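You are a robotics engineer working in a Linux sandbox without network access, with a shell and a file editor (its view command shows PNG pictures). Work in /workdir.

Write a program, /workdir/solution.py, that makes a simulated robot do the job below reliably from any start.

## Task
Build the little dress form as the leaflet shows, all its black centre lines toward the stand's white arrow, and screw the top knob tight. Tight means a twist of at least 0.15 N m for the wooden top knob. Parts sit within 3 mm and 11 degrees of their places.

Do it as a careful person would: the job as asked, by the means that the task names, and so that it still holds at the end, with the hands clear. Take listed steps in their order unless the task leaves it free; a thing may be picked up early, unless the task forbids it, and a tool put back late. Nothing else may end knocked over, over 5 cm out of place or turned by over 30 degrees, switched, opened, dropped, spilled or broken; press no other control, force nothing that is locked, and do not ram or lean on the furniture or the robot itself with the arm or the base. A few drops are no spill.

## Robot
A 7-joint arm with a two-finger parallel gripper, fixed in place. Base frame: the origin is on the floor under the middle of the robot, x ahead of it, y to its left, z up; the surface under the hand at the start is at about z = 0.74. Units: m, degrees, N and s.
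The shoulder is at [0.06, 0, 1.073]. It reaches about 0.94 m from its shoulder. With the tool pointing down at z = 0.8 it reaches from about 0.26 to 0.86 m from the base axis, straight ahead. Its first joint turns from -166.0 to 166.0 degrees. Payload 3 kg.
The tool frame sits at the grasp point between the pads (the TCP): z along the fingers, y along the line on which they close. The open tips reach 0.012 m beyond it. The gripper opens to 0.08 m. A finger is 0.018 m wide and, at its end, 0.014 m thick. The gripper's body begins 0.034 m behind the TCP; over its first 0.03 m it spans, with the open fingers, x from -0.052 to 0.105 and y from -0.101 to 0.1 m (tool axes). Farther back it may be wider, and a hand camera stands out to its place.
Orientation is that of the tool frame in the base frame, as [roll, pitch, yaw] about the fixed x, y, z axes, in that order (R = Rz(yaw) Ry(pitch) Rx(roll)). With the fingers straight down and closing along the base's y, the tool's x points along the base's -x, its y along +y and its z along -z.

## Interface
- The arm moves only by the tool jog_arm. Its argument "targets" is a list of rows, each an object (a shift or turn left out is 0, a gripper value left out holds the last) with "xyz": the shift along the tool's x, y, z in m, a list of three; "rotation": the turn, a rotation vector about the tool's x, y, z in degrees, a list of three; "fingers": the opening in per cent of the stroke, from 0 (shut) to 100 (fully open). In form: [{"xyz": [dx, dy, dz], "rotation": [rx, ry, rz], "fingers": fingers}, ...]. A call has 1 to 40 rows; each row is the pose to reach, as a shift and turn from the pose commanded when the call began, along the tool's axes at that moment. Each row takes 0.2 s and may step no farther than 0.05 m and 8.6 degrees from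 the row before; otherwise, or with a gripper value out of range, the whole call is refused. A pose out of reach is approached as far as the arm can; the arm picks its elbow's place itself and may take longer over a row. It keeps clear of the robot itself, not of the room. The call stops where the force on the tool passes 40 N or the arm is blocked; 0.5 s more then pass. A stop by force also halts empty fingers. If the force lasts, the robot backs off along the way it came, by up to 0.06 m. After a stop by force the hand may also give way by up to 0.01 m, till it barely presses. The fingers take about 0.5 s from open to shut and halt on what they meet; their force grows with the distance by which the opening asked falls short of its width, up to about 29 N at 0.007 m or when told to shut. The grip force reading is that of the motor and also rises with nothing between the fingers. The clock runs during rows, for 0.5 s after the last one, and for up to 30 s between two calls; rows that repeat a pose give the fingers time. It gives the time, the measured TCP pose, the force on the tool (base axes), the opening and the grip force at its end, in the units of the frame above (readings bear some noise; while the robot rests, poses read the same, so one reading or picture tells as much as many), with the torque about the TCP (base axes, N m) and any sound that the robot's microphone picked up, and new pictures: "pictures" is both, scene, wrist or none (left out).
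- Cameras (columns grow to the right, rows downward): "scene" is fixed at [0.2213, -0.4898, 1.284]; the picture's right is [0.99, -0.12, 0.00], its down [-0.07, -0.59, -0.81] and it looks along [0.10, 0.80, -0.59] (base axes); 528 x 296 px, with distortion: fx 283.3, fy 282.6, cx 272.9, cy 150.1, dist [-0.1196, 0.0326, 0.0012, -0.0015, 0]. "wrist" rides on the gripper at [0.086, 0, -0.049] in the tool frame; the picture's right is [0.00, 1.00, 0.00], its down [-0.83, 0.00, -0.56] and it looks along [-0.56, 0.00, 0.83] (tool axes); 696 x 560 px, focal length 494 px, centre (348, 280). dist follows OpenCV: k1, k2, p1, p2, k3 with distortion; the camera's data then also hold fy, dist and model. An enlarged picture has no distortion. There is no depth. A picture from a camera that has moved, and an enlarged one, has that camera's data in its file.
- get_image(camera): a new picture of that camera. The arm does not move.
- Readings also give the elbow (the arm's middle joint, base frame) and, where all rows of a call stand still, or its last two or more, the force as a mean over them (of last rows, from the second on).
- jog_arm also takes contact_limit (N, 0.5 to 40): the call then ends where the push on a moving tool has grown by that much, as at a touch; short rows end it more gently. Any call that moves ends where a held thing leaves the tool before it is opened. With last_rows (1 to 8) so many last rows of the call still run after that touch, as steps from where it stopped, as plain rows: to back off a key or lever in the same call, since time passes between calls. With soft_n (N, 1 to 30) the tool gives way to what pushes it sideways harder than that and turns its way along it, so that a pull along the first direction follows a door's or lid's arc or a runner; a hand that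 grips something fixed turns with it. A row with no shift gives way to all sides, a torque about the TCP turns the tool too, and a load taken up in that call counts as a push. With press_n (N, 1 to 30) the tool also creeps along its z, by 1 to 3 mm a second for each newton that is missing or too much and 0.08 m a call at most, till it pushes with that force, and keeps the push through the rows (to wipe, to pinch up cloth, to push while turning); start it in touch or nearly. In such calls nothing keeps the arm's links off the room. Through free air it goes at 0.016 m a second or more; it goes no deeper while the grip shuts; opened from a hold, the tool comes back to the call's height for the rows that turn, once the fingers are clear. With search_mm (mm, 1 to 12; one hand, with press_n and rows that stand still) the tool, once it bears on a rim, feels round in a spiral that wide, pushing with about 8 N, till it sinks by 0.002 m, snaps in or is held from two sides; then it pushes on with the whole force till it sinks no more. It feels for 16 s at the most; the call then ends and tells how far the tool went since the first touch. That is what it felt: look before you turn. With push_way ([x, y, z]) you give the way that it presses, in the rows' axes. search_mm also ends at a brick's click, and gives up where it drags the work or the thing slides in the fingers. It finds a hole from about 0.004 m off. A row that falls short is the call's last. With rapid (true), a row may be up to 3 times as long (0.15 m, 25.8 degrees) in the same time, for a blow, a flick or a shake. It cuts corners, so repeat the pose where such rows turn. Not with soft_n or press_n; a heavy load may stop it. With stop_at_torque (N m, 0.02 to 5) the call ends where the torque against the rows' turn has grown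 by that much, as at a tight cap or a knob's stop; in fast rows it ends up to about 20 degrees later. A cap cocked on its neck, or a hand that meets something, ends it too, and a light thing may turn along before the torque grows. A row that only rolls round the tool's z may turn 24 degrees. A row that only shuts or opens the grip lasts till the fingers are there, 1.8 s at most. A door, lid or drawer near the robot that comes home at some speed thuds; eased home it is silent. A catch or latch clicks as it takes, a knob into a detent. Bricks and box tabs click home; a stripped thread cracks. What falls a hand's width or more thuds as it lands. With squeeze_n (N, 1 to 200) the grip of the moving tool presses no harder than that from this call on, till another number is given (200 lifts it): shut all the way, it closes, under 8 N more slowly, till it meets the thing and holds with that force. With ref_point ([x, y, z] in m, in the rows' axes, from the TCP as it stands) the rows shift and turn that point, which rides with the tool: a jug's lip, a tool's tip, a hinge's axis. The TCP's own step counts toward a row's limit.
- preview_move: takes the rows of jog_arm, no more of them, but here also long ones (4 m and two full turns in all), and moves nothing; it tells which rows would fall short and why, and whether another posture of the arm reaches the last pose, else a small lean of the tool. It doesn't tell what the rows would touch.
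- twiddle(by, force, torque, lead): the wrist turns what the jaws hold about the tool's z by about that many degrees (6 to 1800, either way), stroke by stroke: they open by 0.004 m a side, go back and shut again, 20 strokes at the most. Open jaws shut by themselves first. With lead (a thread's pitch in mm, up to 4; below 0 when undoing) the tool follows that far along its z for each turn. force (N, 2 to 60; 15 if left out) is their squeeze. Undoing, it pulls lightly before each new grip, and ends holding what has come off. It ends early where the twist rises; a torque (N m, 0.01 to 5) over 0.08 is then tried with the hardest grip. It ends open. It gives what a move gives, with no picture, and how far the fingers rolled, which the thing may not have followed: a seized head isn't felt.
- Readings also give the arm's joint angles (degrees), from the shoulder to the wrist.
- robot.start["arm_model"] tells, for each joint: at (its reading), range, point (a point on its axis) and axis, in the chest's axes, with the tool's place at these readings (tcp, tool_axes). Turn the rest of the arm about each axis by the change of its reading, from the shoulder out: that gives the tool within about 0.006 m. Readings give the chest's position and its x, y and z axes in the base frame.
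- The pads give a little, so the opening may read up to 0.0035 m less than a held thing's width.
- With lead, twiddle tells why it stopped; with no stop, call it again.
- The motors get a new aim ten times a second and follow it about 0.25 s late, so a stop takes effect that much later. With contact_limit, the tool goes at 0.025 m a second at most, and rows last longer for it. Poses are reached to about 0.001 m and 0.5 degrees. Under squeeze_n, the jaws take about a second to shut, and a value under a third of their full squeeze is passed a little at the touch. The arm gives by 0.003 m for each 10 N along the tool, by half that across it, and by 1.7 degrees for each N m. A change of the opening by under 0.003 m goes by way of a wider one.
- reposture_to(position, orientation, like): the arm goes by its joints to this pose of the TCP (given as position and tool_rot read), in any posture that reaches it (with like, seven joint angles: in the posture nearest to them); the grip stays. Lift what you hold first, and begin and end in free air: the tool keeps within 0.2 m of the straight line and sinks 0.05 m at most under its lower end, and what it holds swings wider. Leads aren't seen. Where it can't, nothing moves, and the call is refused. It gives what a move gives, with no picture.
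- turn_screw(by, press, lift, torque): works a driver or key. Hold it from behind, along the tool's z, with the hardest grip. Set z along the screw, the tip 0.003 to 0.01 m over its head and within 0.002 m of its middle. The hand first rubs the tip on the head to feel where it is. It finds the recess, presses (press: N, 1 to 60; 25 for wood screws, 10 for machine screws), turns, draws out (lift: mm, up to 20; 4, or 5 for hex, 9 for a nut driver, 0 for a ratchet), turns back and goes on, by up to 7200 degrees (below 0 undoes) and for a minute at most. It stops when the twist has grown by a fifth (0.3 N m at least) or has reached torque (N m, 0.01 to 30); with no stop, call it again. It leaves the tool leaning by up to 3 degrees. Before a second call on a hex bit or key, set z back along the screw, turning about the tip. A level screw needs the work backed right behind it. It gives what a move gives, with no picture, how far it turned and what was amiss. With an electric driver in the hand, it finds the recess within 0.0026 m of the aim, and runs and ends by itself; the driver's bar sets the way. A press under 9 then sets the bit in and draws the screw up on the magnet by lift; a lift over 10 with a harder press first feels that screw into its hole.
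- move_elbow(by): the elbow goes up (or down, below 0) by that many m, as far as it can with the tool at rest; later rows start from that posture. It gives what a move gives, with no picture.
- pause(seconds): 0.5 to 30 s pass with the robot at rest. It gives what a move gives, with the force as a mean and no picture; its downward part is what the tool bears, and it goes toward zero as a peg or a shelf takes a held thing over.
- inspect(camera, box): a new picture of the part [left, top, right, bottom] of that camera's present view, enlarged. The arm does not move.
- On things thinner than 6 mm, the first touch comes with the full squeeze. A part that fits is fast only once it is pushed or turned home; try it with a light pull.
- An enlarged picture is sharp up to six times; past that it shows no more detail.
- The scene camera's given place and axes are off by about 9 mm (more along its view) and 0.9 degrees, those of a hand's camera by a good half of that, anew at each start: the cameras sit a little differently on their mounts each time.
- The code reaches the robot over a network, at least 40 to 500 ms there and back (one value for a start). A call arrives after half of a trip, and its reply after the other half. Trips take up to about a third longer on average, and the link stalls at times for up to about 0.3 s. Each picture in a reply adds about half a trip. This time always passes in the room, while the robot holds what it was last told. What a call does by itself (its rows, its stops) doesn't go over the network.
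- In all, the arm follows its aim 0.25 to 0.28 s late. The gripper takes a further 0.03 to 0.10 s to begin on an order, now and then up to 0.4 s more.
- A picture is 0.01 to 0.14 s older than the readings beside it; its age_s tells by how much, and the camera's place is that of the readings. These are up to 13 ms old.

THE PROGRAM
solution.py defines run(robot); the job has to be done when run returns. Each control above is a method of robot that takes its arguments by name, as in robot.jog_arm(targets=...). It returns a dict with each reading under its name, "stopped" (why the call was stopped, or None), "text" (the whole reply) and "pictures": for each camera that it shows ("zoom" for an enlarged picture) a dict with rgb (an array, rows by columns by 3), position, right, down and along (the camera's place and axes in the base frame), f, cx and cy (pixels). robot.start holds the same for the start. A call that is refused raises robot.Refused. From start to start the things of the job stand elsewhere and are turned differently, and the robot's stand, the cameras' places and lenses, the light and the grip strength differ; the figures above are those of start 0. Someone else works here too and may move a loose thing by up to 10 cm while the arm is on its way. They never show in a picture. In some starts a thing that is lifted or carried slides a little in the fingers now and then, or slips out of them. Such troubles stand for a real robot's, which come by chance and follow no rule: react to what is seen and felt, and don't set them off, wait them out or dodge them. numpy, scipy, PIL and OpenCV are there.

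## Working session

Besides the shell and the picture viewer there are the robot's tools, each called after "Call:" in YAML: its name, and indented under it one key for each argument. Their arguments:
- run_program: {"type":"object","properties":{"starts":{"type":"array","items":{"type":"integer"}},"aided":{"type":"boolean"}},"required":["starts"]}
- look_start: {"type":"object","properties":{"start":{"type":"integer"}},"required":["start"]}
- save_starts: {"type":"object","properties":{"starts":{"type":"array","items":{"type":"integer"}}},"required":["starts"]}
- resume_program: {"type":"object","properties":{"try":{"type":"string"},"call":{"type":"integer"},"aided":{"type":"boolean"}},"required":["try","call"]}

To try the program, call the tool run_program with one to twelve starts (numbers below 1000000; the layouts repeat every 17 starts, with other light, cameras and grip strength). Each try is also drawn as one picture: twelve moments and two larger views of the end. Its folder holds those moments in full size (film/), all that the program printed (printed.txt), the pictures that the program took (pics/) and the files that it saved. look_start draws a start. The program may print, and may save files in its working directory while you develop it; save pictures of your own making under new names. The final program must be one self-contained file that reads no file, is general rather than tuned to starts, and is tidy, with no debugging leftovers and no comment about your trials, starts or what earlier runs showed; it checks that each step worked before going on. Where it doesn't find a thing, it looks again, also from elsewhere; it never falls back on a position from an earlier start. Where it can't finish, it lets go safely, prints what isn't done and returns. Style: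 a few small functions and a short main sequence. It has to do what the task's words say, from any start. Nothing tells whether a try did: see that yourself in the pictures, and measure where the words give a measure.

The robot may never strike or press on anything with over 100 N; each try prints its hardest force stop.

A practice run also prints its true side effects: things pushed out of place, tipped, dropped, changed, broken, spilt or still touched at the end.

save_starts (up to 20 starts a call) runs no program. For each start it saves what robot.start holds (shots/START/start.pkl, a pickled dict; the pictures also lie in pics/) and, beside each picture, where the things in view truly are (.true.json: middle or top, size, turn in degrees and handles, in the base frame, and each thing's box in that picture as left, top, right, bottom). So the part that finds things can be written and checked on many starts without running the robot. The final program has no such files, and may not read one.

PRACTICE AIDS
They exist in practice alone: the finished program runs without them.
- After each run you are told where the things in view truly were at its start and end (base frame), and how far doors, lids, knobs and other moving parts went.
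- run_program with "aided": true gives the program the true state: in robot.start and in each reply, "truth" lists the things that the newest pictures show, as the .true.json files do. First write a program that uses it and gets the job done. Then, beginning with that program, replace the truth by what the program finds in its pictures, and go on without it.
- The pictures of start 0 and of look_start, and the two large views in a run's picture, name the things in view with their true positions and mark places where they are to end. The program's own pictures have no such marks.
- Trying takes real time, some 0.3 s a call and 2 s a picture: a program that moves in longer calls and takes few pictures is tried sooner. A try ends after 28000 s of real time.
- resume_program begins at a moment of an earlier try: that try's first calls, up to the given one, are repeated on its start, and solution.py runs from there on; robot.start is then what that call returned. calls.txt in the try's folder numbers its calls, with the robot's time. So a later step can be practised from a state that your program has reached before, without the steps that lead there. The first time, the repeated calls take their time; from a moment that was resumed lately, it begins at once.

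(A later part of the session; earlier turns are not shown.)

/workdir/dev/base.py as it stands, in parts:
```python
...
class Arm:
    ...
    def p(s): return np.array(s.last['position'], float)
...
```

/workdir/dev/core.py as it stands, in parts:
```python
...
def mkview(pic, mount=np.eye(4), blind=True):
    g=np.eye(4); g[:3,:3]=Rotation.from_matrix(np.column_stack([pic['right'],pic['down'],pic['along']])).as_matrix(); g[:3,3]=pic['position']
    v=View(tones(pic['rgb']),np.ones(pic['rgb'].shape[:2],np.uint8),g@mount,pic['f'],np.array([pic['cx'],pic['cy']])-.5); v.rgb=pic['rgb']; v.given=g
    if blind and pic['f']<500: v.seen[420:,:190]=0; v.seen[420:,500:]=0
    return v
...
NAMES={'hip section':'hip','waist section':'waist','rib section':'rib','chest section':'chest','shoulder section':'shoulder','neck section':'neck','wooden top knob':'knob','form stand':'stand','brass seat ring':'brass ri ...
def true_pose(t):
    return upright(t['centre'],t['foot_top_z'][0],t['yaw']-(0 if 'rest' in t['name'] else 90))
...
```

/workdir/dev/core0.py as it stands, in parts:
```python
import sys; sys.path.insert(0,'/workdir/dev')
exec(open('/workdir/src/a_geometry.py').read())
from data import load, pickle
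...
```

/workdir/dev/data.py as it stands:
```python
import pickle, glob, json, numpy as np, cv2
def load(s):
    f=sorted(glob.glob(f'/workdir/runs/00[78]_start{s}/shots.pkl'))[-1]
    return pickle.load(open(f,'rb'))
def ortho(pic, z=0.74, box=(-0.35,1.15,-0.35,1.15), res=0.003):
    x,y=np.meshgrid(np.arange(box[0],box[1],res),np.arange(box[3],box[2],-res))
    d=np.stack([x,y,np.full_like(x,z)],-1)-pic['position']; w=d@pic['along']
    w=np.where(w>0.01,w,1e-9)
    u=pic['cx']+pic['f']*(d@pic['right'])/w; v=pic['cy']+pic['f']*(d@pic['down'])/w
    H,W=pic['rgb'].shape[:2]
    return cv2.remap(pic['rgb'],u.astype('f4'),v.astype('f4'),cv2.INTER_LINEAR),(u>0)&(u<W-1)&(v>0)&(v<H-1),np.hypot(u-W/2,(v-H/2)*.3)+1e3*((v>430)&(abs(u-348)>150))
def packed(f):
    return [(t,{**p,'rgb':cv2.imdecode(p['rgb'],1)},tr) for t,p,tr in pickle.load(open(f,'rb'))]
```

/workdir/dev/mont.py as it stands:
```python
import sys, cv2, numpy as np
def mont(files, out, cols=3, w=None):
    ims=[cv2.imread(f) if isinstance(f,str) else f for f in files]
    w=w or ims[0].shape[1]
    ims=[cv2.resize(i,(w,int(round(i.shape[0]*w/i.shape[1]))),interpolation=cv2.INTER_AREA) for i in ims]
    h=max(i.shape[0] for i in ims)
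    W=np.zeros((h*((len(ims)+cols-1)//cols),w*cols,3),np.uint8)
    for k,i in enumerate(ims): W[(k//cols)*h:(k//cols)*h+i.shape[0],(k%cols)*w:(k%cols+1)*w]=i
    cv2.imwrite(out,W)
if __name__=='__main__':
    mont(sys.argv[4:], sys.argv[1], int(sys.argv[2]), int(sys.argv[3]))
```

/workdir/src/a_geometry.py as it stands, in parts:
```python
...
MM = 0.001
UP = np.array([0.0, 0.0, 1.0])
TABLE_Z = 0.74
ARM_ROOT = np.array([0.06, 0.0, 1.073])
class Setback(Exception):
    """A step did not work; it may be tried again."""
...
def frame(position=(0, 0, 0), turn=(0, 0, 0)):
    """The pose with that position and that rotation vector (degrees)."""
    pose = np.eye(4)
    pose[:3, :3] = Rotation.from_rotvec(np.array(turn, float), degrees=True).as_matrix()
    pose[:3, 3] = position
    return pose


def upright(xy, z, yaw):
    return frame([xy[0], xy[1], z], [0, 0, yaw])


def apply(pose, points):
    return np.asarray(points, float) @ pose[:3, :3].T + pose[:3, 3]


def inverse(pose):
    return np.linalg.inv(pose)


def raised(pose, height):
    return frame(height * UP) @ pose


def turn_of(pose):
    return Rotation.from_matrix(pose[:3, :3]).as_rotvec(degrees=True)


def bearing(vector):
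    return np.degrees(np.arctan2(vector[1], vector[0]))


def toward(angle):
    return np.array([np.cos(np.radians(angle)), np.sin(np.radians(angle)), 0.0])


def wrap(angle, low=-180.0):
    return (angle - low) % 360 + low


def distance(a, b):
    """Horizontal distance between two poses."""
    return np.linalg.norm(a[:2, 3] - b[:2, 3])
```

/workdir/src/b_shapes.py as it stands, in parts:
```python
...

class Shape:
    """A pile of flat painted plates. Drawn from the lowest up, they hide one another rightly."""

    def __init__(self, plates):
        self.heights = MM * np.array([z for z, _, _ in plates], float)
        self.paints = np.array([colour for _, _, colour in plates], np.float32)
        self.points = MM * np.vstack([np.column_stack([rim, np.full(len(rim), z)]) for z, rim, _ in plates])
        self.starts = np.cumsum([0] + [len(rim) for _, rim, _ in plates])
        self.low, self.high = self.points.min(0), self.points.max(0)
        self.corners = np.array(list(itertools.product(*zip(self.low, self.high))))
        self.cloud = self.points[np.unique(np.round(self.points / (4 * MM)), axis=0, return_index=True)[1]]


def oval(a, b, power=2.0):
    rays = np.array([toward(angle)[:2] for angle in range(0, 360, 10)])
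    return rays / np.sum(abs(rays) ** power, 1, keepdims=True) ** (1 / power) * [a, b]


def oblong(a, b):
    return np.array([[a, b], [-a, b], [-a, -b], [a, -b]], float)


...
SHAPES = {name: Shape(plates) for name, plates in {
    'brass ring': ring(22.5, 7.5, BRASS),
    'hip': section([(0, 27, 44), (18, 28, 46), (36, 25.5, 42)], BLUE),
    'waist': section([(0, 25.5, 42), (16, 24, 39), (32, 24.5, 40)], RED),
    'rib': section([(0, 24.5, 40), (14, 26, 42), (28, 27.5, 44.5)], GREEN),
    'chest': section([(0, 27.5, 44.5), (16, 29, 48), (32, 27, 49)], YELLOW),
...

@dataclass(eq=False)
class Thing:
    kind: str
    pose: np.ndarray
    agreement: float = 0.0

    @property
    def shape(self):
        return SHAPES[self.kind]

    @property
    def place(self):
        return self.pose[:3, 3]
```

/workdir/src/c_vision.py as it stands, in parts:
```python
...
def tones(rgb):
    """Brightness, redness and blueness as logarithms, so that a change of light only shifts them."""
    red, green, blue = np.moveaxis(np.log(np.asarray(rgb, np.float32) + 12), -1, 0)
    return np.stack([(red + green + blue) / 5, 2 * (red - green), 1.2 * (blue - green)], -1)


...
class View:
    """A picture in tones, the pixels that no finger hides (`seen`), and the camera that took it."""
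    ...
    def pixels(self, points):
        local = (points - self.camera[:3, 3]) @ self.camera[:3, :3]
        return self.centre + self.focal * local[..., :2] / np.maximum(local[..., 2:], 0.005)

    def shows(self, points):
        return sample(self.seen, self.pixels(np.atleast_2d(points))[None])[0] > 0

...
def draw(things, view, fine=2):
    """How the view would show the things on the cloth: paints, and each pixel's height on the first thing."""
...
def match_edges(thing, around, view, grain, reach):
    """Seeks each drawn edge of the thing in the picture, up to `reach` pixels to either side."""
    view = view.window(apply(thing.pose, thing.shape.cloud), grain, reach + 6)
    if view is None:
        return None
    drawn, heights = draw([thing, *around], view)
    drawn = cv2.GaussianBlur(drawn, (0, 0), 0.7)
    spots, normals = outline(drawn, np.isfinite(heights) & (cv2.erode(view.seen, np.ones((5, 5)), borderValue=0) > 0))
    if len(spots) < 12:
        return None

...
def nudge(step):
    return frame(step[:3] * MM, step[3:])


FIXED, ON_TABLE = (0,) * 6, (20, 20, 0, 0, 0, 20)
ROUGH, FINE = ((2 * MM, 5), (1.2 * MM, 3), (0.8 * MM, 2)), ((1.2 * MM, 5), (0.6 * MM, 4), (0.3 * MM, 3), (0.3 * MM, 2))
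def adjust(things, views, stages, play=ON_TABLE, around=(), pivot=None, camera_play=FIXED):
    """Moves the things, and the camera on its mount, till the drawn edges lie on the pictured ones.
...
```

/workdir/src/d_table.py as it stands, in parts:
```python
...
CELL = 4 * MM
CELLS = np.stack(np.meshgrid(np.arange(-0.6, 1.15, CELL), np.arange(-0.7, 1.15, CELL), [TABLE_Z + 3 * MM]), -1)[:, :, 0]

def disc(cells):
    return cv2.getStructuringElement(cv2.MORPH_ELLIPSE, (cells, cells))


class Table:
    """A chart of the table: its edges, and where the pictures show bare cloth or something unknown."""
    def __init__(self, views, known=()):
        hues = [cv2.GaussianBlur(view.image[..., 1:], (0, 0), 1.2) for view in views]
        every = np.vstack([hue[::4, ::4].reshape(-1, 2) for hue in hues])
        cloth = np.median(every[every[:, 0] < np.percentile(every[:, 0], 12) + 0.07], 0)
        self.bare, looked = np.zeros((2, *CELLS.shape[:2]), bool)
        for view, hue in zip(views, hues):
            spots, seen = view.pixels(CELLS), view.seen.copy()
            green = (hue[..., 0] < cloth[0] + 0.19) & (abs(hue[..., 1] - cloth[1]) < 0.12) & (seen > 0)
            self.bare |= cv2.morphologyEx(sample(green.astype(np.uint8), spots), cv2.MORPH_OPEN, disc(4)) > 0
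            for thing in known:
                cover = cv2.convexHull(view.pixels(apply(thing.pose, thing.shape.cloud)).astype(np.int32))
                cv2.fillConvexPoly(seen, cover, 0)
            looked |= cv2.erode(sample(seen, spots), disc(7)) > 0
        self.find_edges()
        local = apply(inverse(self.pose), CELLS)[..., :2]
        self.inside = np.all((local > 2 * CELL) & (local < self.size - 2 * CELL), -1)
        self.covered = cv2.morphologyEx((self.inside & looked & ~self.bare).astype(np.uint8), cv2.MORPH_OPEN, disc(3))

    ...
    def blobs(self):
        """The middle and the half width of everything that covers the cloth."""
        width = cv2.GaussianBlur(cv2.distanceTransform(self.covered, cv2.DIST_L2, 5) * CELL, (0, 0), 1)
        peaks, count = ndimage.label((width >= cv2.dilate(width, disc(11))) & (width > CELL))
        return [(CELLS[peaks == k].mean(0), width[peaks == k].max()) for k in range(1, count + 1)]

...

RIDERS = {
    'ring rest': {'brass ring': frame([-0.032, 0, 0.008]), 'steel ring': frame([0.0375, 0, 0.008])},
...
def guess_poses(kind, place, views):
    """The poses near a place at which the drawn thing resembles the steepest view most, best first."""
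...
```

View /workdir/m.png

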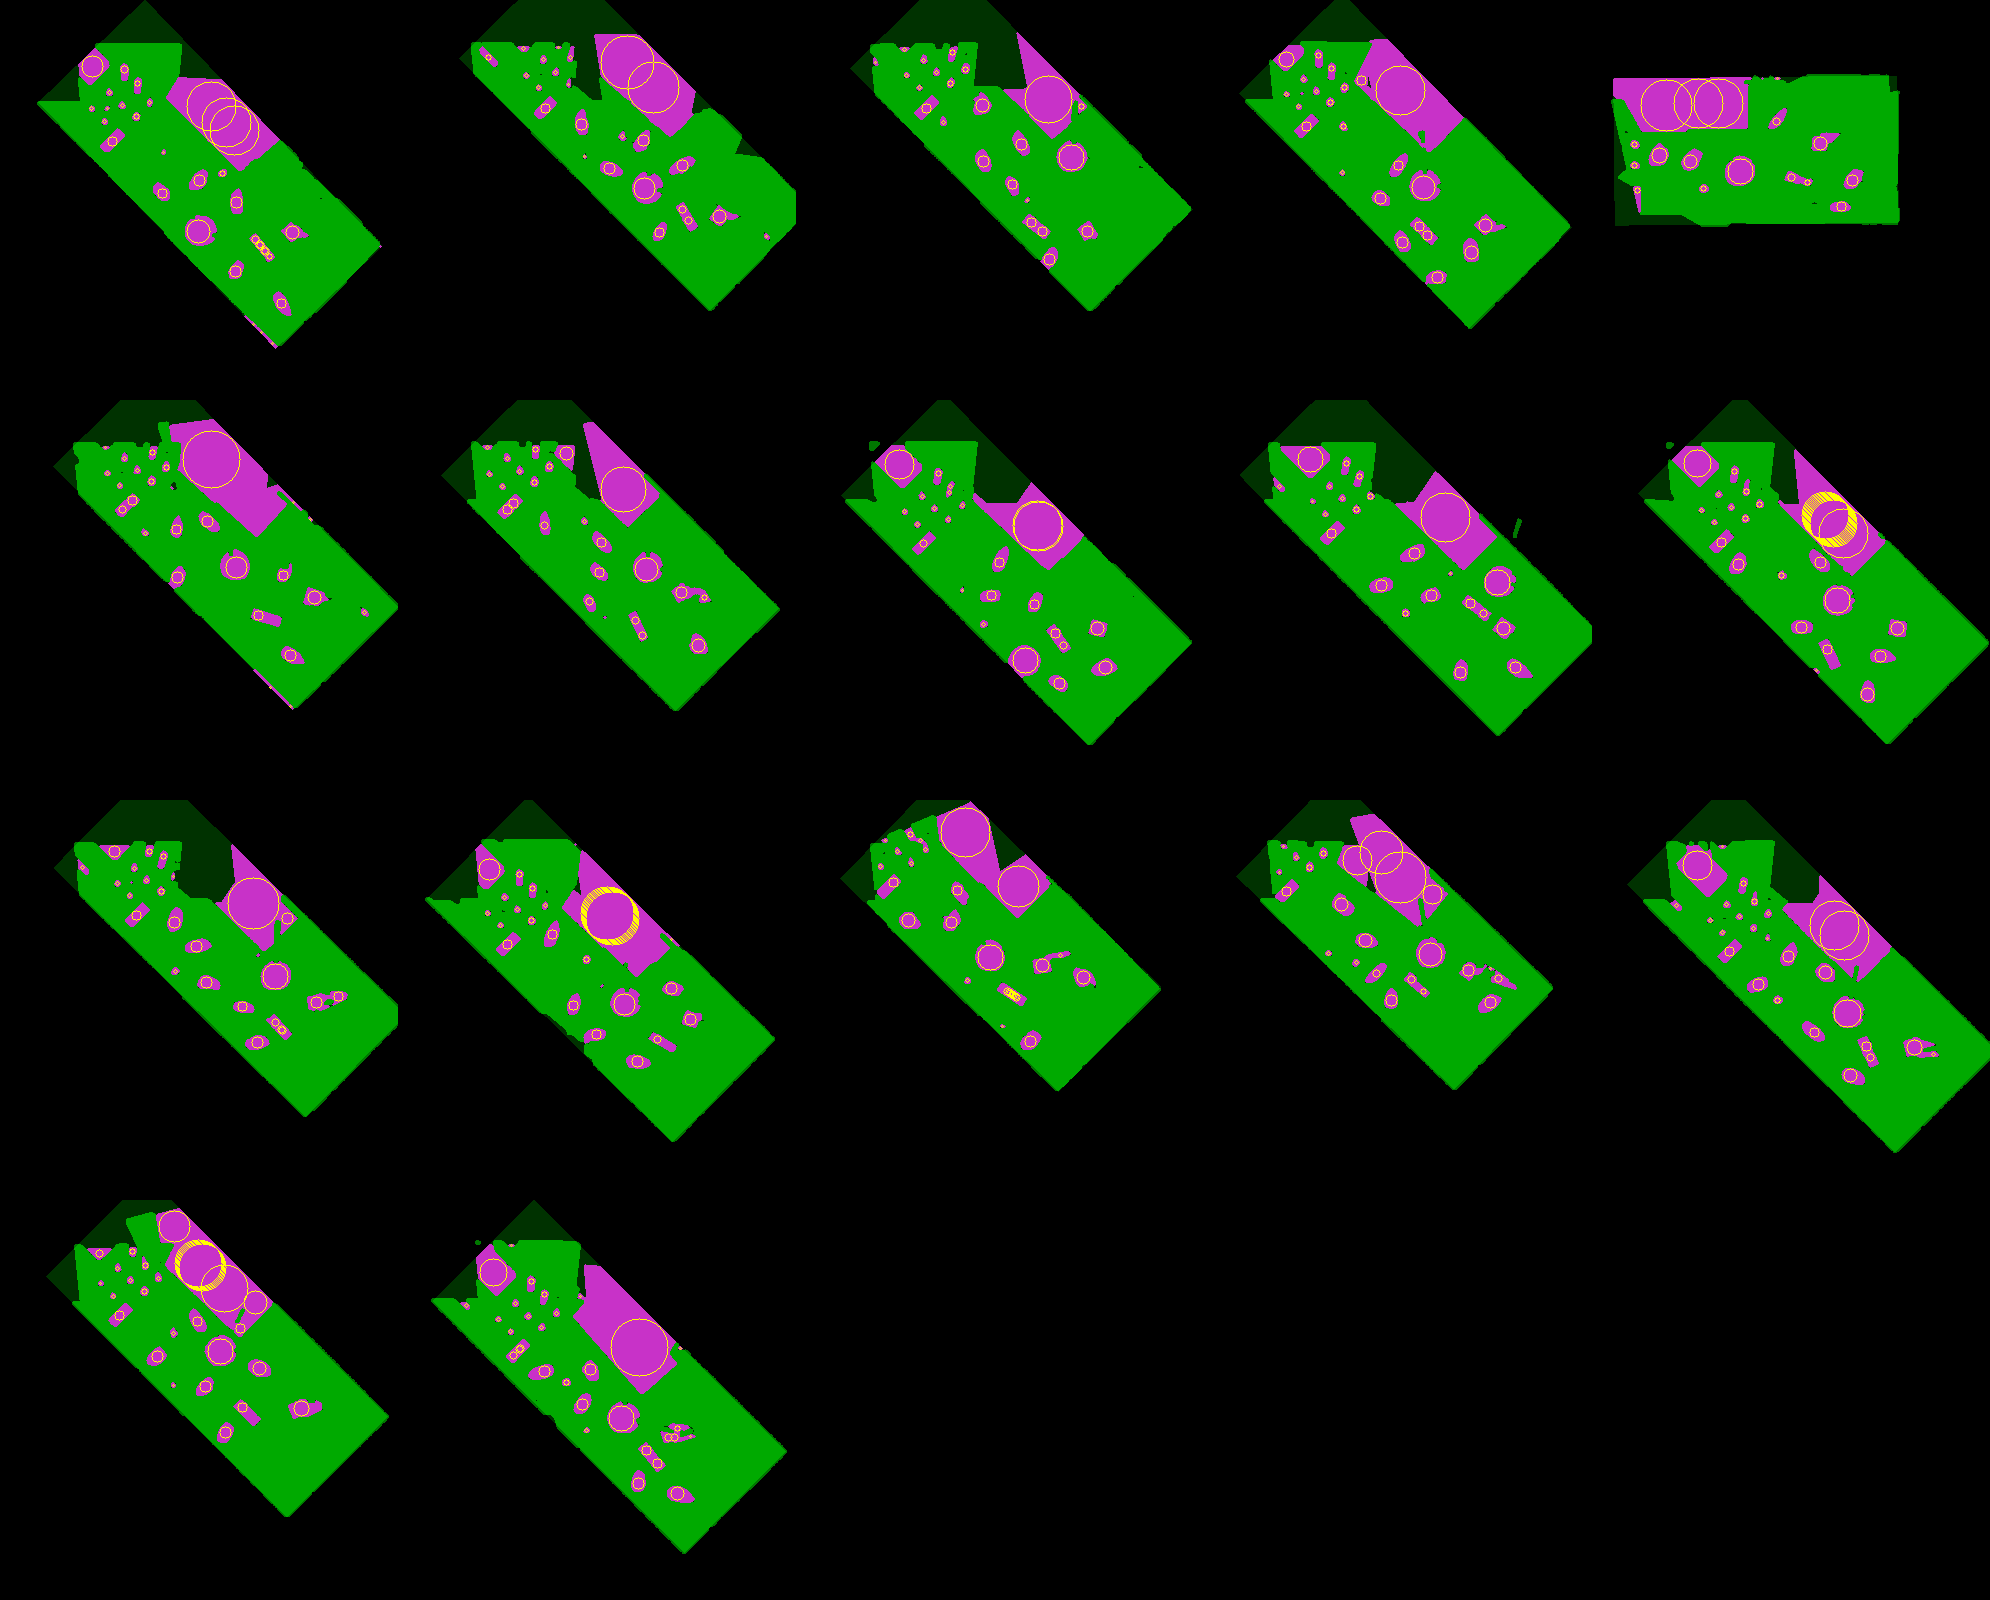

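```bash
cd /workdir && python3 - <<'E'
s=open('src/b_shapes.py').read()
a=s.index('class Shape'); b=s.index('def oval')
s=s[:a]+'''class Shape:
    """A pile of flat painted plates. Drawn from the lowest up, they hide one another rightly."""

    def __init__(self, plates):
        self.plates = plates
        self.heights = MM * np.array([z for z, _, _ in plates], float)
        self.paints = np.array([colour for _, _, colour in plates], np.float32)
        self.points = MM * np.vstack([np.column_stack([rim, np.full(len(rim), z)]) for z, rim, _ in plates])
        self.starts = np.cumsum([0] + [len(rim) for _, rim, _ in plates])
        self.high = self.points.max(0)
        self.corners = np.array(list(itertools.product(*zip(self.points.min(0), self.high))))
        self.cloud = self.points[np.unique(np.round(self.points / (4 * MM)), axis=0, return_index=True)[1]]

    def carrying(self, loads):
        """This shape together with others, given as (shape, nearly upright pose on this one)."""
        moved = [(z + pose[2, 3] / MM, rim @ pose[:2, :2].T + z * pose[:2, 2] + pose[:2, 3] / MM, colour)
                 for shape, pose in loads for z, rim, colour in shape.plates]
        return Shape(self.plates + moved)


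'''+s[b:]
a=s.index('@dataclass(eq=False)')
s=s[:a]+'''@dataclass(eq=False)
class Thing:
    """A shape at a pose, and how well its edges agreed with the pictures there (0 to 1)."""
    shape: Shape
    pose: np.ndarray
    agreement: float = 0.0

    @property
    def place(self):
        return self.pose[:3, 3]

    @property
    def cloud(self):
        return apply(self.pose, self.shape.cloud)
'''
open('src/b_shapes.py','w').write(s)
s=open('src/c_vision.py').read()
s=s.replace("apply(thing.pose, thing.shape.cloud)","thing.cloud")
open('src/c_vision.py','w').write(s)
s=open('src/d_table.py').read()
s=s.replace("apply(thing.pose, thing.shape.cloud)","thing.cloud").replace("TABLE_Z + 3 * MM","TABLE_Z + 15 * MM")
s=s.replace("return [(CELLS[peaks == k].mean(0), width[peaks == k].max()) for k in range(1, count + 1)]",
"""found = []
        for k in np.argsort(-np.array(ndimage.maximum(width, peaks, range(1, count + 1)))) + 1:
            middle = np.array([*CELLS[peaks == k].mean(0)[:2], TABLE_Z])
            if all(np.linalg.norm(middle - other) > 0.02 for other, _ in found):
                found.append((middle, width[peaks == k].max()))
        return found""")
a=s.index("RIDERS = {")
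s=s[:a]+'''def guess_poses(shape, yaws, spot, views):
    """For each yaw, how much the shape resembles the steepest view near a spot, and at which pose."""
    top, radius = spot + min(shape.high[2], 0.025) * UP, max(shape.high[:2])
    rim = np.array([toward(angle) for angle in range(0, 360, 45)])
    view = max(views, key=lambda v: v.shows(top + radius * rim).mean() - np.linalg.norm((v.camera[:3, 3] - spot)[:2]))
    window = view.window(top + (0.03 + 1.5 * radius) * rim, radius / 20, 2)
    if window is None:
        return []
    guesses, body = [], shape.cloud[shape.cloud[:, 2] < 0.04]
    for yaw in yaws:
        pose = upright(spot, spot[2], yaw)
        spots = window.pixels(apply(pose, body))
        low, high = np.maximum(spots.min(0) - 3, 0).astype(int), np.maximum(spots.max(0) + 4, 0).astype(int)
        drawn = draw([Thing(shape, pose)], window, 1)[0][low[1]:high[1], low[0]:high[0]]
        if min(drawn.shape[:2]) < 8:
            continue
        pattern = cv2.GaussianBlur(drawn[..., :3] + drawn[..., 3:], (0, 0), 0.7)
        _, likeness, _, corner = cv2.minMaxLoc(cv2.matchTemplate(window.image, pattern, cv2.TM_CCOEFF_NORMED))
        ray = window.camera[:3, :3] @ [*(window.pixels(top) + corner - low - window.centre) / window.focal, 1]
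        place = window.camera[:3, 3] + ray * (top[2] - window.camera[2, 3]) / ray[2]
        guesses.append((likeness, upright(place, spot[2], yaw), view))
    return sorted(guesses, key=lambda guess: -guess[0])


def candidates(shape, facings, blobs, views, count):
    """The shape fitted at the blobs that resemble it most; `facings` are the turns in which it looks alike."""
    half_width = min(np.ptp(shape.cloud[shape.cloud[:, 2] < 0.02, :2], axis=0)) / 2
    yaws = range(0, 360, 12) if facings else [0]
    guesses = [guess for spot, width in blobs if 0.35 < width / half_width < 1.6
               for guess in guess_poses(shape, yaws, spot, views)[:1]]
    found = []
    for _, pose, view in sorted(guesses, key=lambda guess: -guess[0])[:count]:
        first = Thing(shape, pose)
        adjust([first], [view], ROUGH[:2])
        turns = [Thing(shape, first.pose @ frame(turn=[0, 0, facing])) for facing in facings or [0]]
        found.append(max(turns, key=lambda thing: adjust([thing], views, ROUGH[1:])[1]))
    return found
'''
open('src/d_table.py','w').write(s)
E
cat > dev/m7.py <<'E'
exec(open('dev/core.py').read())
R=pickle.load(open('dev/cal.pkl','rb'))
SH=dict(SHAPES); SH['ring rest']=SHAPES['ring rest'].carrying([(SHAPES['brass ring'],frame([-.032,0,.008])),(SHAPES['steel ring'],frame([.0375,0,.008]))])
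SH['arm rest']=SHAPES['arm rest'].carrying([(SHAPES['arm'],frame(turn=[0,0,a])@frame([.017,0,.16],[0,3,0])) for a in(0,180)])
FAC={'knob':(),'neck':(0,90,180,270),'stand':(0,),'arm rest':(0,90)}
def one(s):
    sh,T=load(s); V=[mkview(o['pictures']['wrist'],nudge(R[s][0])) for _,o in sh]; V=V[:3]+V[4:7]
    t=time.time(); C=Table(V); B=C.blobs(); o=[]
    for k,n in NAMES.items():
        if 'ring' in n[5:]: continue
        c=candidates(SH[n],FAC.get(n,(0,180)),B,V,4 if n in('hip','waist','rib','chest') else 3); P=true_pose(T[k])
        good=[t for t in c if distance(t.pose,P)<.004]; bad=[t.agreement for t in c if distance(t.pose,P)>=.004]
        y=wrap(bearing(good[0].pose[:,0])-bearing(P[:,0])) if good and n!='knob' else 0
        if n=='arm rest': y=(y+90)%180-90
        o.append(f"{n[:4]} {100*max([t.agreement for t in good]+[0]):.0f}/{100*max(bad+[0]):.0f}"+(f' Y{y:.0f}' if abs(y)>3 else ''))
    print(s,round(time.time()-t),' '.join(o),flush=True)
with Pool(2) as p: p.map(one,range(17,34))
E
time python3 dev/m7.py
```

```text
20 16 hip 80/41 wais 82/35 rib 77/46 ches 76/35 shou 73/33 neck 81/52 knob 70/66 stan 61/14 ring 80/37 arm  62/10
17 17 hip 76/33 wais 84/29 rib 82/37 ches 80/35 shou 74/33 neck 79/44 knob 71/66 stan 55/14 ring 74/21 arm  60/12
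18 11 hip 80/40 wais 82/38 rib 67/41 ches 74/38 shou 72/36 neck 77/34 knob 71/58 stan 62/15 ring 0/38 arm  65/11
21 13 hip 79/29 wais 83/36 rib 81/35 ches 79/31 shou 72/29 neck 78/22 knob 76/47 stan 51/11 ring 72/22 arm  60/10
19 13 hip 83/29 wais 84/34 rib 84/34 ches 74/34 shou 73/33 neck 81/33 knob 73/55 stan 57/13 Y-3 ring 79/33 arm  61/11
22 16 hip 79/30 wais 74/31 rib 76/34 ches 76/33 shou 69/30 neck 77/28 knob 0/56 stan 52/11 ring 70/33 arm  65/12
23 17 hip 82/31 wais 83/28 rib 80/30 ches 80/32 shou 73/25 neck 81/34 knob 75/56 stan 57/11 ring 73/31 arm  56/12
26 17 hip 82/38 wais 84/30 rib 78/39 ches 79/38 shou 73/22 neck 81/43 knob 65/62 stan 59/16 ring 78/37 arm  64/14
24 15 hip 81/29 wais 75/29 rib 79/33 ches 79/31 shou 71/26 neck 80/42 knob 76/67 stan 51/16 ring 74/33 arm  61/16
27 16 hip 82/33 wais 82/33 rib 82/32 ches 80/35 shou 72/26 neck 81/45 knob 72/63 stan 55/16 ring 76/36 arm  53/9
25 11 hip 77/34 wais 81/37 rib 78/47 ches 78/36 shou 71/27 neck 79/45 knob 70/65 stan 44/14 Y-148 ring 0/33 arm  64/9
28 17 hip 81/32 wais 84/29 rib 80/43 ches 79/37 shou 71/30 neck 80/49 knob 74/59 stan 58/11 ring 77/37 arm  62/13
29 12 hip 81/33 wais 0/37 rib 83/36 ches 81/37 shou 0/30 neck 81/17 knob 75/50 stan 62/14 ring 77/38 arm  55/11
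32 17 hip 82/40 wais 81/32 rib 79/37 ches 78/34 shou 74/25 neck 81/35 knob 71/60 stan 58/13 ring 78/41 arm  62/10
30 16 hip 83/33 wais 82/37 rib 80/33 ches 80/33 shou 71/28 neck 78/21 knob 74/48 stan 59/15 ring 76/35 arm  60/10
31 17 hip 79/40 wais 80/35 rib 78/41 ches 78/41 shou 72/27 neck 79/48 knob 71/68 stan 61/13 ring 77/37 arm  59/16
33 18 hip 83/29 wais 84/36 rib 83/38 ches 81/33 shou 74/33 neck 82/45 knob 76/58 stan 56/10 ring 77/34 arm  54/11
real	2m11.946s
user	4m19.838s
sys	0m0.930s
```

```bash
cd /workdir
python3 - <<'E'
s=open('src/a_geometry.py').read()
s+='''

def unit(vector):
    return vector / np.linalg.norm(vector)


def tilt(pose):
    return np.degrees(np.arccos(np.clip(abs(pose[2, 2]), 0, 1)))
'''
open('src/a_geometry.py','w').write(s)
s=open('src/b_shapes.py').read()
s=s.replace('''        self.cloud = self.points[np.unique(np.round(self.points / (4 * MM)), axis=0, return_index=True)[1]]
''','''        rims = np.split(self.points, self.starts[1:-1])
        dense = np.vstack([np.vstack(np.linspace(rim, np.roll(rim, 1, 0), 2 + 36 // len(rim))) for rim in rims])[::-1]
        self.cloud = dense[np.unique(np.round(dense / (4 * MM)) @ [1, 1e3, 1e6], return_index=True)[1]]
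''')
open('src/b_shapes.py','w').write(s)
s=open('src/d_table.py').read()
s=s.replace("cloth = np.median(every","self.cloth = np.median(every").replace("< cloth[0] + 0.19) & (abs(hue[..., 1] - cloth[1])","< self.cloth[0] + 0.19) & (abs(hue[..., 1] - self.cloth[1])")
a=s.index("def candidates")
s=s[:a]+'''def hue_miss(thing, view, cloth):
    """How far the hues inside the thing's outline are from its own."""
    window = view.window(thing.cloud, 1.5 * MM, 2)
    if window is None:
        return 1.0
    drawn, heights = draw([thing], window, 1)
    inside = cv2.erode(np.isfinite(heights) * window.seen, disc(5)) > 0
    misses = np.linalg.norm(drawn[inside].reshape(-1, 2, 3)[..., 1:] - (window.image[inside][:, None, 1:] - cloth), axis=2)
    return np.median(np.append(misses.min(1), 1))


def candidates(shape, facings, blobs, views, cloth):
    """The shape fitted at the blobs that resemble it most; `facings` are the turns in which it looks alike."""
    half_width = min(np.ptp(shape.cloud[shape.cloud[:, 2] < 0.02, :2], axis=0)) / 2
    yaws, play = (range(0, 360, 12), ON_TABLE) if facings else ([0], ROUND_ON_TABLE)
    guesses = [guess for spot, width in blobs if 0.3 < width / half_width < 1.7
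               for guess in guess_poses(shape, yaws, spot, views)[:1]]
    guesses.sort(key=lambda guess: hue_miss(Thing(shape, guess[1]), guess[2], cloth) - guess[0])
    for _, pose, view in guesses[:4]:
        first = Thing(shape, pose)
        adjust([first], [view], ROUGH[:2], play)
        if first.agreement > 0.25 and hue_miss(first, view, cloth) < 0.35:
            turns = [Thing(shape, first.pose @ frame(turn=[0, 0, facing])) for facing in facings or [0]]
            yield max(turns, key=lambda thing: adjust([thing], views, ROUGH[1:], play)[1])
'''
open('src/d_table.py','w').write(s)
s=open('src/c_vision.py').read()
s=s.replace("FIXED, ON_TABLE = (0,) * 6, (20, 20, 0, 0, 0, 20)","FIXED, ON_TABLE, ROUND_ON_TABLE = (0,) * 6, (20, 20, 0, 0, 0, 20), (20, 20, 0, 0, 0, 0)")
open('src/c_vision.py','w').write(s)
E
cat > src/e_reach.py <<'E'


# ---------------------------------------------------------------- where the arm can go

UPPER_ARM, FOREARM, LONGEST_SPAN = 0.3266, 0.3928, 0.712
TRAVEL_Z, ROOM = 1.075, 5 * MM
HAND_BOXES = MM * np.array([
    [[-22, -102, -100], [22, 102, -34]], [[-54, -33, -100], [0, 33, -44]], [[-38, -100, -115], [0, 40, -85]],
    [[70, -18, -90], [111, 18, -48]], [[0, -15, -110], [100, 15, -74]], [[0, -30, -160], [90, 30, -107]]])
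HAND_CORNERS = np.array([corner for box in HAND_BOXES for corner in itertools.product(*box.T)])


def finger_boxes(gap):
    boxes = MM * np.array([[[-9, 0, -12], [9, 16, 12]], [[-11, 0, -34], [11, 27, -12]]]) + [0, gap / 2, 0]
    return np.vstack([boxes, np.sort(boxes * [1, -1, 1], axis=1)])


def hand_pose(position, heading, lean=0):
    """Fingers down and the camera looking along `heading`; a lean swings the fingertips that way too."""
    return frame(position, [0, 0, heading]) @ frame(turn=[0, 180 - lean, 0])


def heading_of(pose):
    return bearing(pose[:3, 1]) - 90


def polar(pose):
    """Distance and bearing from the arm's first joint."""
    offset = pose[:2, 3] - ARM_ROOT[:2]
    return np.linalg.norm(offset), bearing(offset)


class Posture:
    """The arm, elbow up, with the tool at a pose."""

    def __init__(self, pose):
        along = pose[:3, 2]
        knuckle = pose[:3, 3] - 0.207 * along
        forearm = toward(polar(pose)[1])
        for _ in range(4):
            side = unit(np.cross(forearm, along))
            back = np.cross(side, along)
            wrist = knuckle + 0.088 * back
            self.span = np.linalg.norm(wrist - ARM_ROOT)
            out = unit(wrist - ARM_ROOT)
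            ahead = min((UPPER_ARM ** 2 - FOREARM ** 2 + self.span ** 2) / (2 * self.span), UPPER_ARM)
            elbow = ARM_ROOT + ahead * out + np.sqrt(UPPER_ARM ** 2 - ahead ** 2) * unit(UP - out[2] * out)
            line = unit(wrist - elbow)
            forearm = unit(line - 0.215 * unit(UP - line[2] * line))
        self.last_joint = wrap(-bearing(back @ pose[:3, :3]), -225)
        self.in_reach = 0.25 < self.span < LONGEST_SPAN and back @ out < 0 and forearm @ along < 0.96
        self.possible = self.in_reach and -200 < self.last_joint < 110
        self.capsules = [(knuckle + 0.09 * along, knuckle - 0.04 * along, 0.047), (knuckle, wrist, 0.057), (wrist, elbow, 0.06),
                         (wrist + 0.075 * side, wrist + 0.07 * side - 0.18 * forearm, 0.056)]


def within_reach(pose):
    """The pose, drawn toward the robot as far as the arm's length calls for."""
    while Posture(pose).span > LONGEST_SPAN - 4 * MM and polar(pose)[0] > 0.4:
        pose = frame(-5 * MM * toward(polar(pose)[1])) @ pose
    return pose


def box_distances(boxes, points):
    outside = np.maximum(boxes[:, :1] - points, points - boxes[:, 1:]).clip(0)
    return np.sqrt(np.einsum('bpk,bpk->bp', outside, outside).min(initial=1))


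def clearance(pose, gap, cloud):
    """How far hand and arm stay from the points and the table; the fingers may come nearer by ROOM."""
    posture = Posture(pose)
    if not posture.possible:
        return -1.0
    near = apply(inverse(pose), cloud[np.abs(cloud - pose[:3, 3]).max(1) < 0.19])
    room = [box_distances(HAND_BOXES, near), apply(pose, HAND_CORNERS)[:, 2].min() - TABLE_Z,
            (box_distances(finger_boxes(gap), near) or -ROOM) + ROOM]
    high = cloud[cloud[:, 2] > pose[2, 3]]
    for start, end, radius in posture.capsules:
        share = ((high - start) @ (end - start) / np.sum((end - start) ** 2)).clip(0, 1)
        room.append(np.linalg.norm(high - start - share[:, None] * (end - start), axis=1).min(initial=1) - radius)
    return min(room)


def between(start, goal, spin=None):
    """Poses one row apart up to the goal: in a straight line, or with a spin in an arc around the robot."""
    turn = turn_of(inverse(start) @ frame(turn=[0, 0, -(spin or 0)]) @ goal)
    (r0, a0), (r1, a1) = polar(start), polar(goal)
    length = np.linalg.norm(goal[:3, 3] - start[:3, 3])
    count = int(max(length / 0.033, (np.linalg.norm(turn) + abs(spin or 0)) / 7.5)) + 1
    poses = []
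    for share in np.arange(1, count + 1) / count:
        pose = frame(turn=[0, 0, share * (spin or 0)]) @ start @ frame(turn=share * turn)
        pose[:3, 3] = start[:3, 3] + share * (goal[:3, 3] - start[:3, 3])
        if spin is not None:
            pose[:2, 3] = (ARM_ROOT + (r0 + share * (r1 - r0)) * toward(a0 + share * wrap(a1 - a0)))[:2]
        poses.append(pose)
    return poses


def at_height(pose, z):
    return raised(pose, z - pose[2, 3])


def way_up(pose, height=TRAVEL_Z):
    """Poses from this one to the travel height: straight up as far as the arm reaches, then inward too."""
    height = max(height, pose[2, 3])
    straight = [p for z in np.linspace(pose[2, 3], height, 12) if Posture(p := at_height(pose, z)).span < LONGEST_SPAN - 2 * MM]
    return [*straight[-1:], within_reach(at_height(pose, height))]
E
cat > src/f_hand.py <<'E'


# ---------------------------------------------------------------- moving the hand and taking pictures

def camera_pose(picture):
    axes = np.column_stack([picture['right'], picture['down'], picture['along']])
    return frame(picture['position'], Rotation.from_matrix(axes).as_rotvec(degrees=True))


class Hand:
    """The robot's tool and its camera, whose true place on its mount is `mount` off the given one."""

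    def __init__(self, robot):
        self.robot, self.reading = robot, robot.start
        self.mount, self.holding = np.eye(4), False
        self.camera = inverse(self.pose) @ camera_pose(robot.start['pictures']['wrist'])

    @property
    def pose(self):
        turn = Rotation.from_euler('xyz', self.reading['tool_rot'], degrees=True)
        return frame(self.reading['position'], turn.as_rotvec(degrees=True))

    @property
    def gap(self):
        return self.reading['finger_gap']

    def call(self, control, **arguments):
        try:
            self.reading = getattr(self.robot, control)(**arguments)
        except self.robot.Refused as refusal:
            raise Setback(f'a move was refused: {refusal}') from None
        if self.holding and self.gap < 4 * MM:
            self.holding = False
            raise Setback('it slipped out of the fingers')
        return self.reading['stopped']

    def follow(self, poses, **options):
        """Goes through the poses; tells why it stopped, if it did."""
        for first in range(0, len(poses), 20):
            steps = [inverse(self.pose) @ pose for pose in poses[first:first + 20]]
            rows = [{'xyz': step[:3, 3].tolist(), 'rotation': turn_of(step).tolist()} for step in steps]
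            if stopped := self.call('jog_arm', targets=rows, **options):
                return stopped
        return None

    def move(self, *goals, spin=None):
        """Moves through free air."""
        poses = [self.pose]
        for goal in goals:
            poses += between(poses[-1], goal, spin)
        stopped = self.follow(poses[1:] if spin is None else [*map(within_reach, poses[1:-1]), poses[-1]])
        if np.linalg.norm(self.pose[:3, 3] - goals[-1][:3, 3]) > 8 * MM:
            raise Setback(f'the hand did not get through: {stopped}')

    def settle(self, goal):
        """Moves, and corrects what the move left over."""
        for _ in range(4):
            self.move(goal)
            miss = inverse(self.pose) @ goal
            if np.linalg.norm(miss[:3, 3]) < 0.45 * MM and np.linalg.norm(turn_of(miss)) < 0.5:
                return

    def lower(self, depth, force):
        """Goes straight down till it feels that force; returns how much of the way is left."""
        goal = raised(self.pose, -depth)
        self.follow(between(self.pose, goal), contact_limit=force)
        return self.pose[2, 3] - goal[2, 3]

    def rise(self, height=TRAVEL_Z):
        if self.pose[2, 3] < height - 5 * MM:
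            self.move(*way_up(self.pose, height))

    def travel(self, goal):
        """Goes to a pose above everything, turning the way that the last joint allows."""
        self.rise()
        rough = wrap(polar(goal)[1] - polar(self.pose)[1]) + self.reading['joint angles'][6] - Posture(goal).last_joint
        self.move(goal, spin=rough + wrap(heading_of(goal) - heading_of(self.pose) - rough))

    def open(self, gap=0.08):
        self.holding = False
        self.call('jog_arm', targets=[{'fingers': float(min(100, gap / 0.0008))}] * 2)

    def grip(self, width):
        self.call('jog_arm', targets=[{'fingers': 0}])
        if not width - 5 * MM < self.gap < width + 3 * MM:
            found = self.gap
            self.open(max(width, found) + 0.016)
            raise Setback(f'the fingers closed to {found / MM:.0f} mm, not {width / MM:.0f}')
        self.holding = True

    def look(self):
        """A view from the hand camera, once the arm has come to rest."""
        self.call('jog_arm', targets=[{}] * 3, pictures='wrist')
        picture = self.reading['pictures']['wrist']
        view = View(tones(picture['rgb']), np.ones(picture['rgb'].shape[:2], np.uint8), camera_pose(picture) @ self.mount,
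                    picture['f'], np.array([picture['cx'], picture['cy']]) - 0.5)
        slack = np.array([[-1], [1]]) * (6 * MM if np.array_equal(self.mount, np.eye(4)) else 1.5 * MM)
        for box in finger_boxes(self.gap) + slack:
            corners = apply(self.pose, list(itertools.product(*box.T)))
            cv2.fillConvexPoly(view.seen, cv2.convexHull(view.pixels(corners).astype(np.int32)), 0)
        return view
E
cat > dev/m8.py <<'E'
exec(open('dev/core.py').read())
for p,rot,j,e in [([0.4248, 0.1054, 1.0375],[180,0,180],15.6,[-0.0083, -0.0165, 1.3906]),([0.7393, 0.1946, 0.9444],[-179.9, 14.8, 130.9],77.4,[0.2834, 0.086, 1.2958]),([0.3523, 0.2264, 0.9999],[179.6, 1.0, -163.6],14,[-0.0199, -0.007, 1.3942])]:
    T=frame(p,Rotation.from_euler('xyz',rot,degrees=True).as_rotvec(degrees=True)); P=Posture(T)
    print(round(P.last_joint,1),j,P.capsules[2][1].round(3),e,P.span,P.possible,heading_of(T))
print(hand_pose([0,0,0],0,15).round(2)); print({k:len(s.cloud) for k,s in SHAPES.items()})
ims=[cv2.resize(cv2.imread(f'shots/{s}/pics/000_scene.png')[:200,100:420],None,fx=3,fy=3,interpolation=cv2.INTER_CUBIC) for s in (1,8)]
mont(ims,'m.png',2)
E
python3 dev/m8.py; ls runs/010_start0/film | head -20
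```

```text
16.1 15.6 [-0.01  -0.02   1.391] [-0.0083, -0.0165, 1.3906] 0.33839845806357977 True 0.0
78.7 77.4 [0.287 0.076 1.295] [0.2834, 0.086, 1.2958] 0.6037422212591154 True -49.125544600038836
21.3 14 [ 0.007 -0.041  1.393] [-0.0199, -0.007, 1.3942] 0.3077004688134774 True 16.406981075957134
[[-0.97  0.    0.26  0.  ]
 [ 0.    1.    0.    0.  ]
 [-0.26  0.   -0.97  0.  ]
 [ 0.    0.    0.    1.  ]]
{'brass ring': 136, 'hip': 693, 'waist': 564, 'rib': 554, 'chest': 659, 'shoulder': 770, 'neck': 189, 'steel ring': 80, 'knob': 213, 'arm': 754, 'stand': 1506, 'ring rest': 178, 'arm rest': 1134}
00_0s.png
01_24s.png
02_47s.png
03_73s.png
04_97s.png
05_140s.png
06_184s.png
07_231s.png
08_308s.png
09_425s.png
10_600s.png
11_717s.png
```

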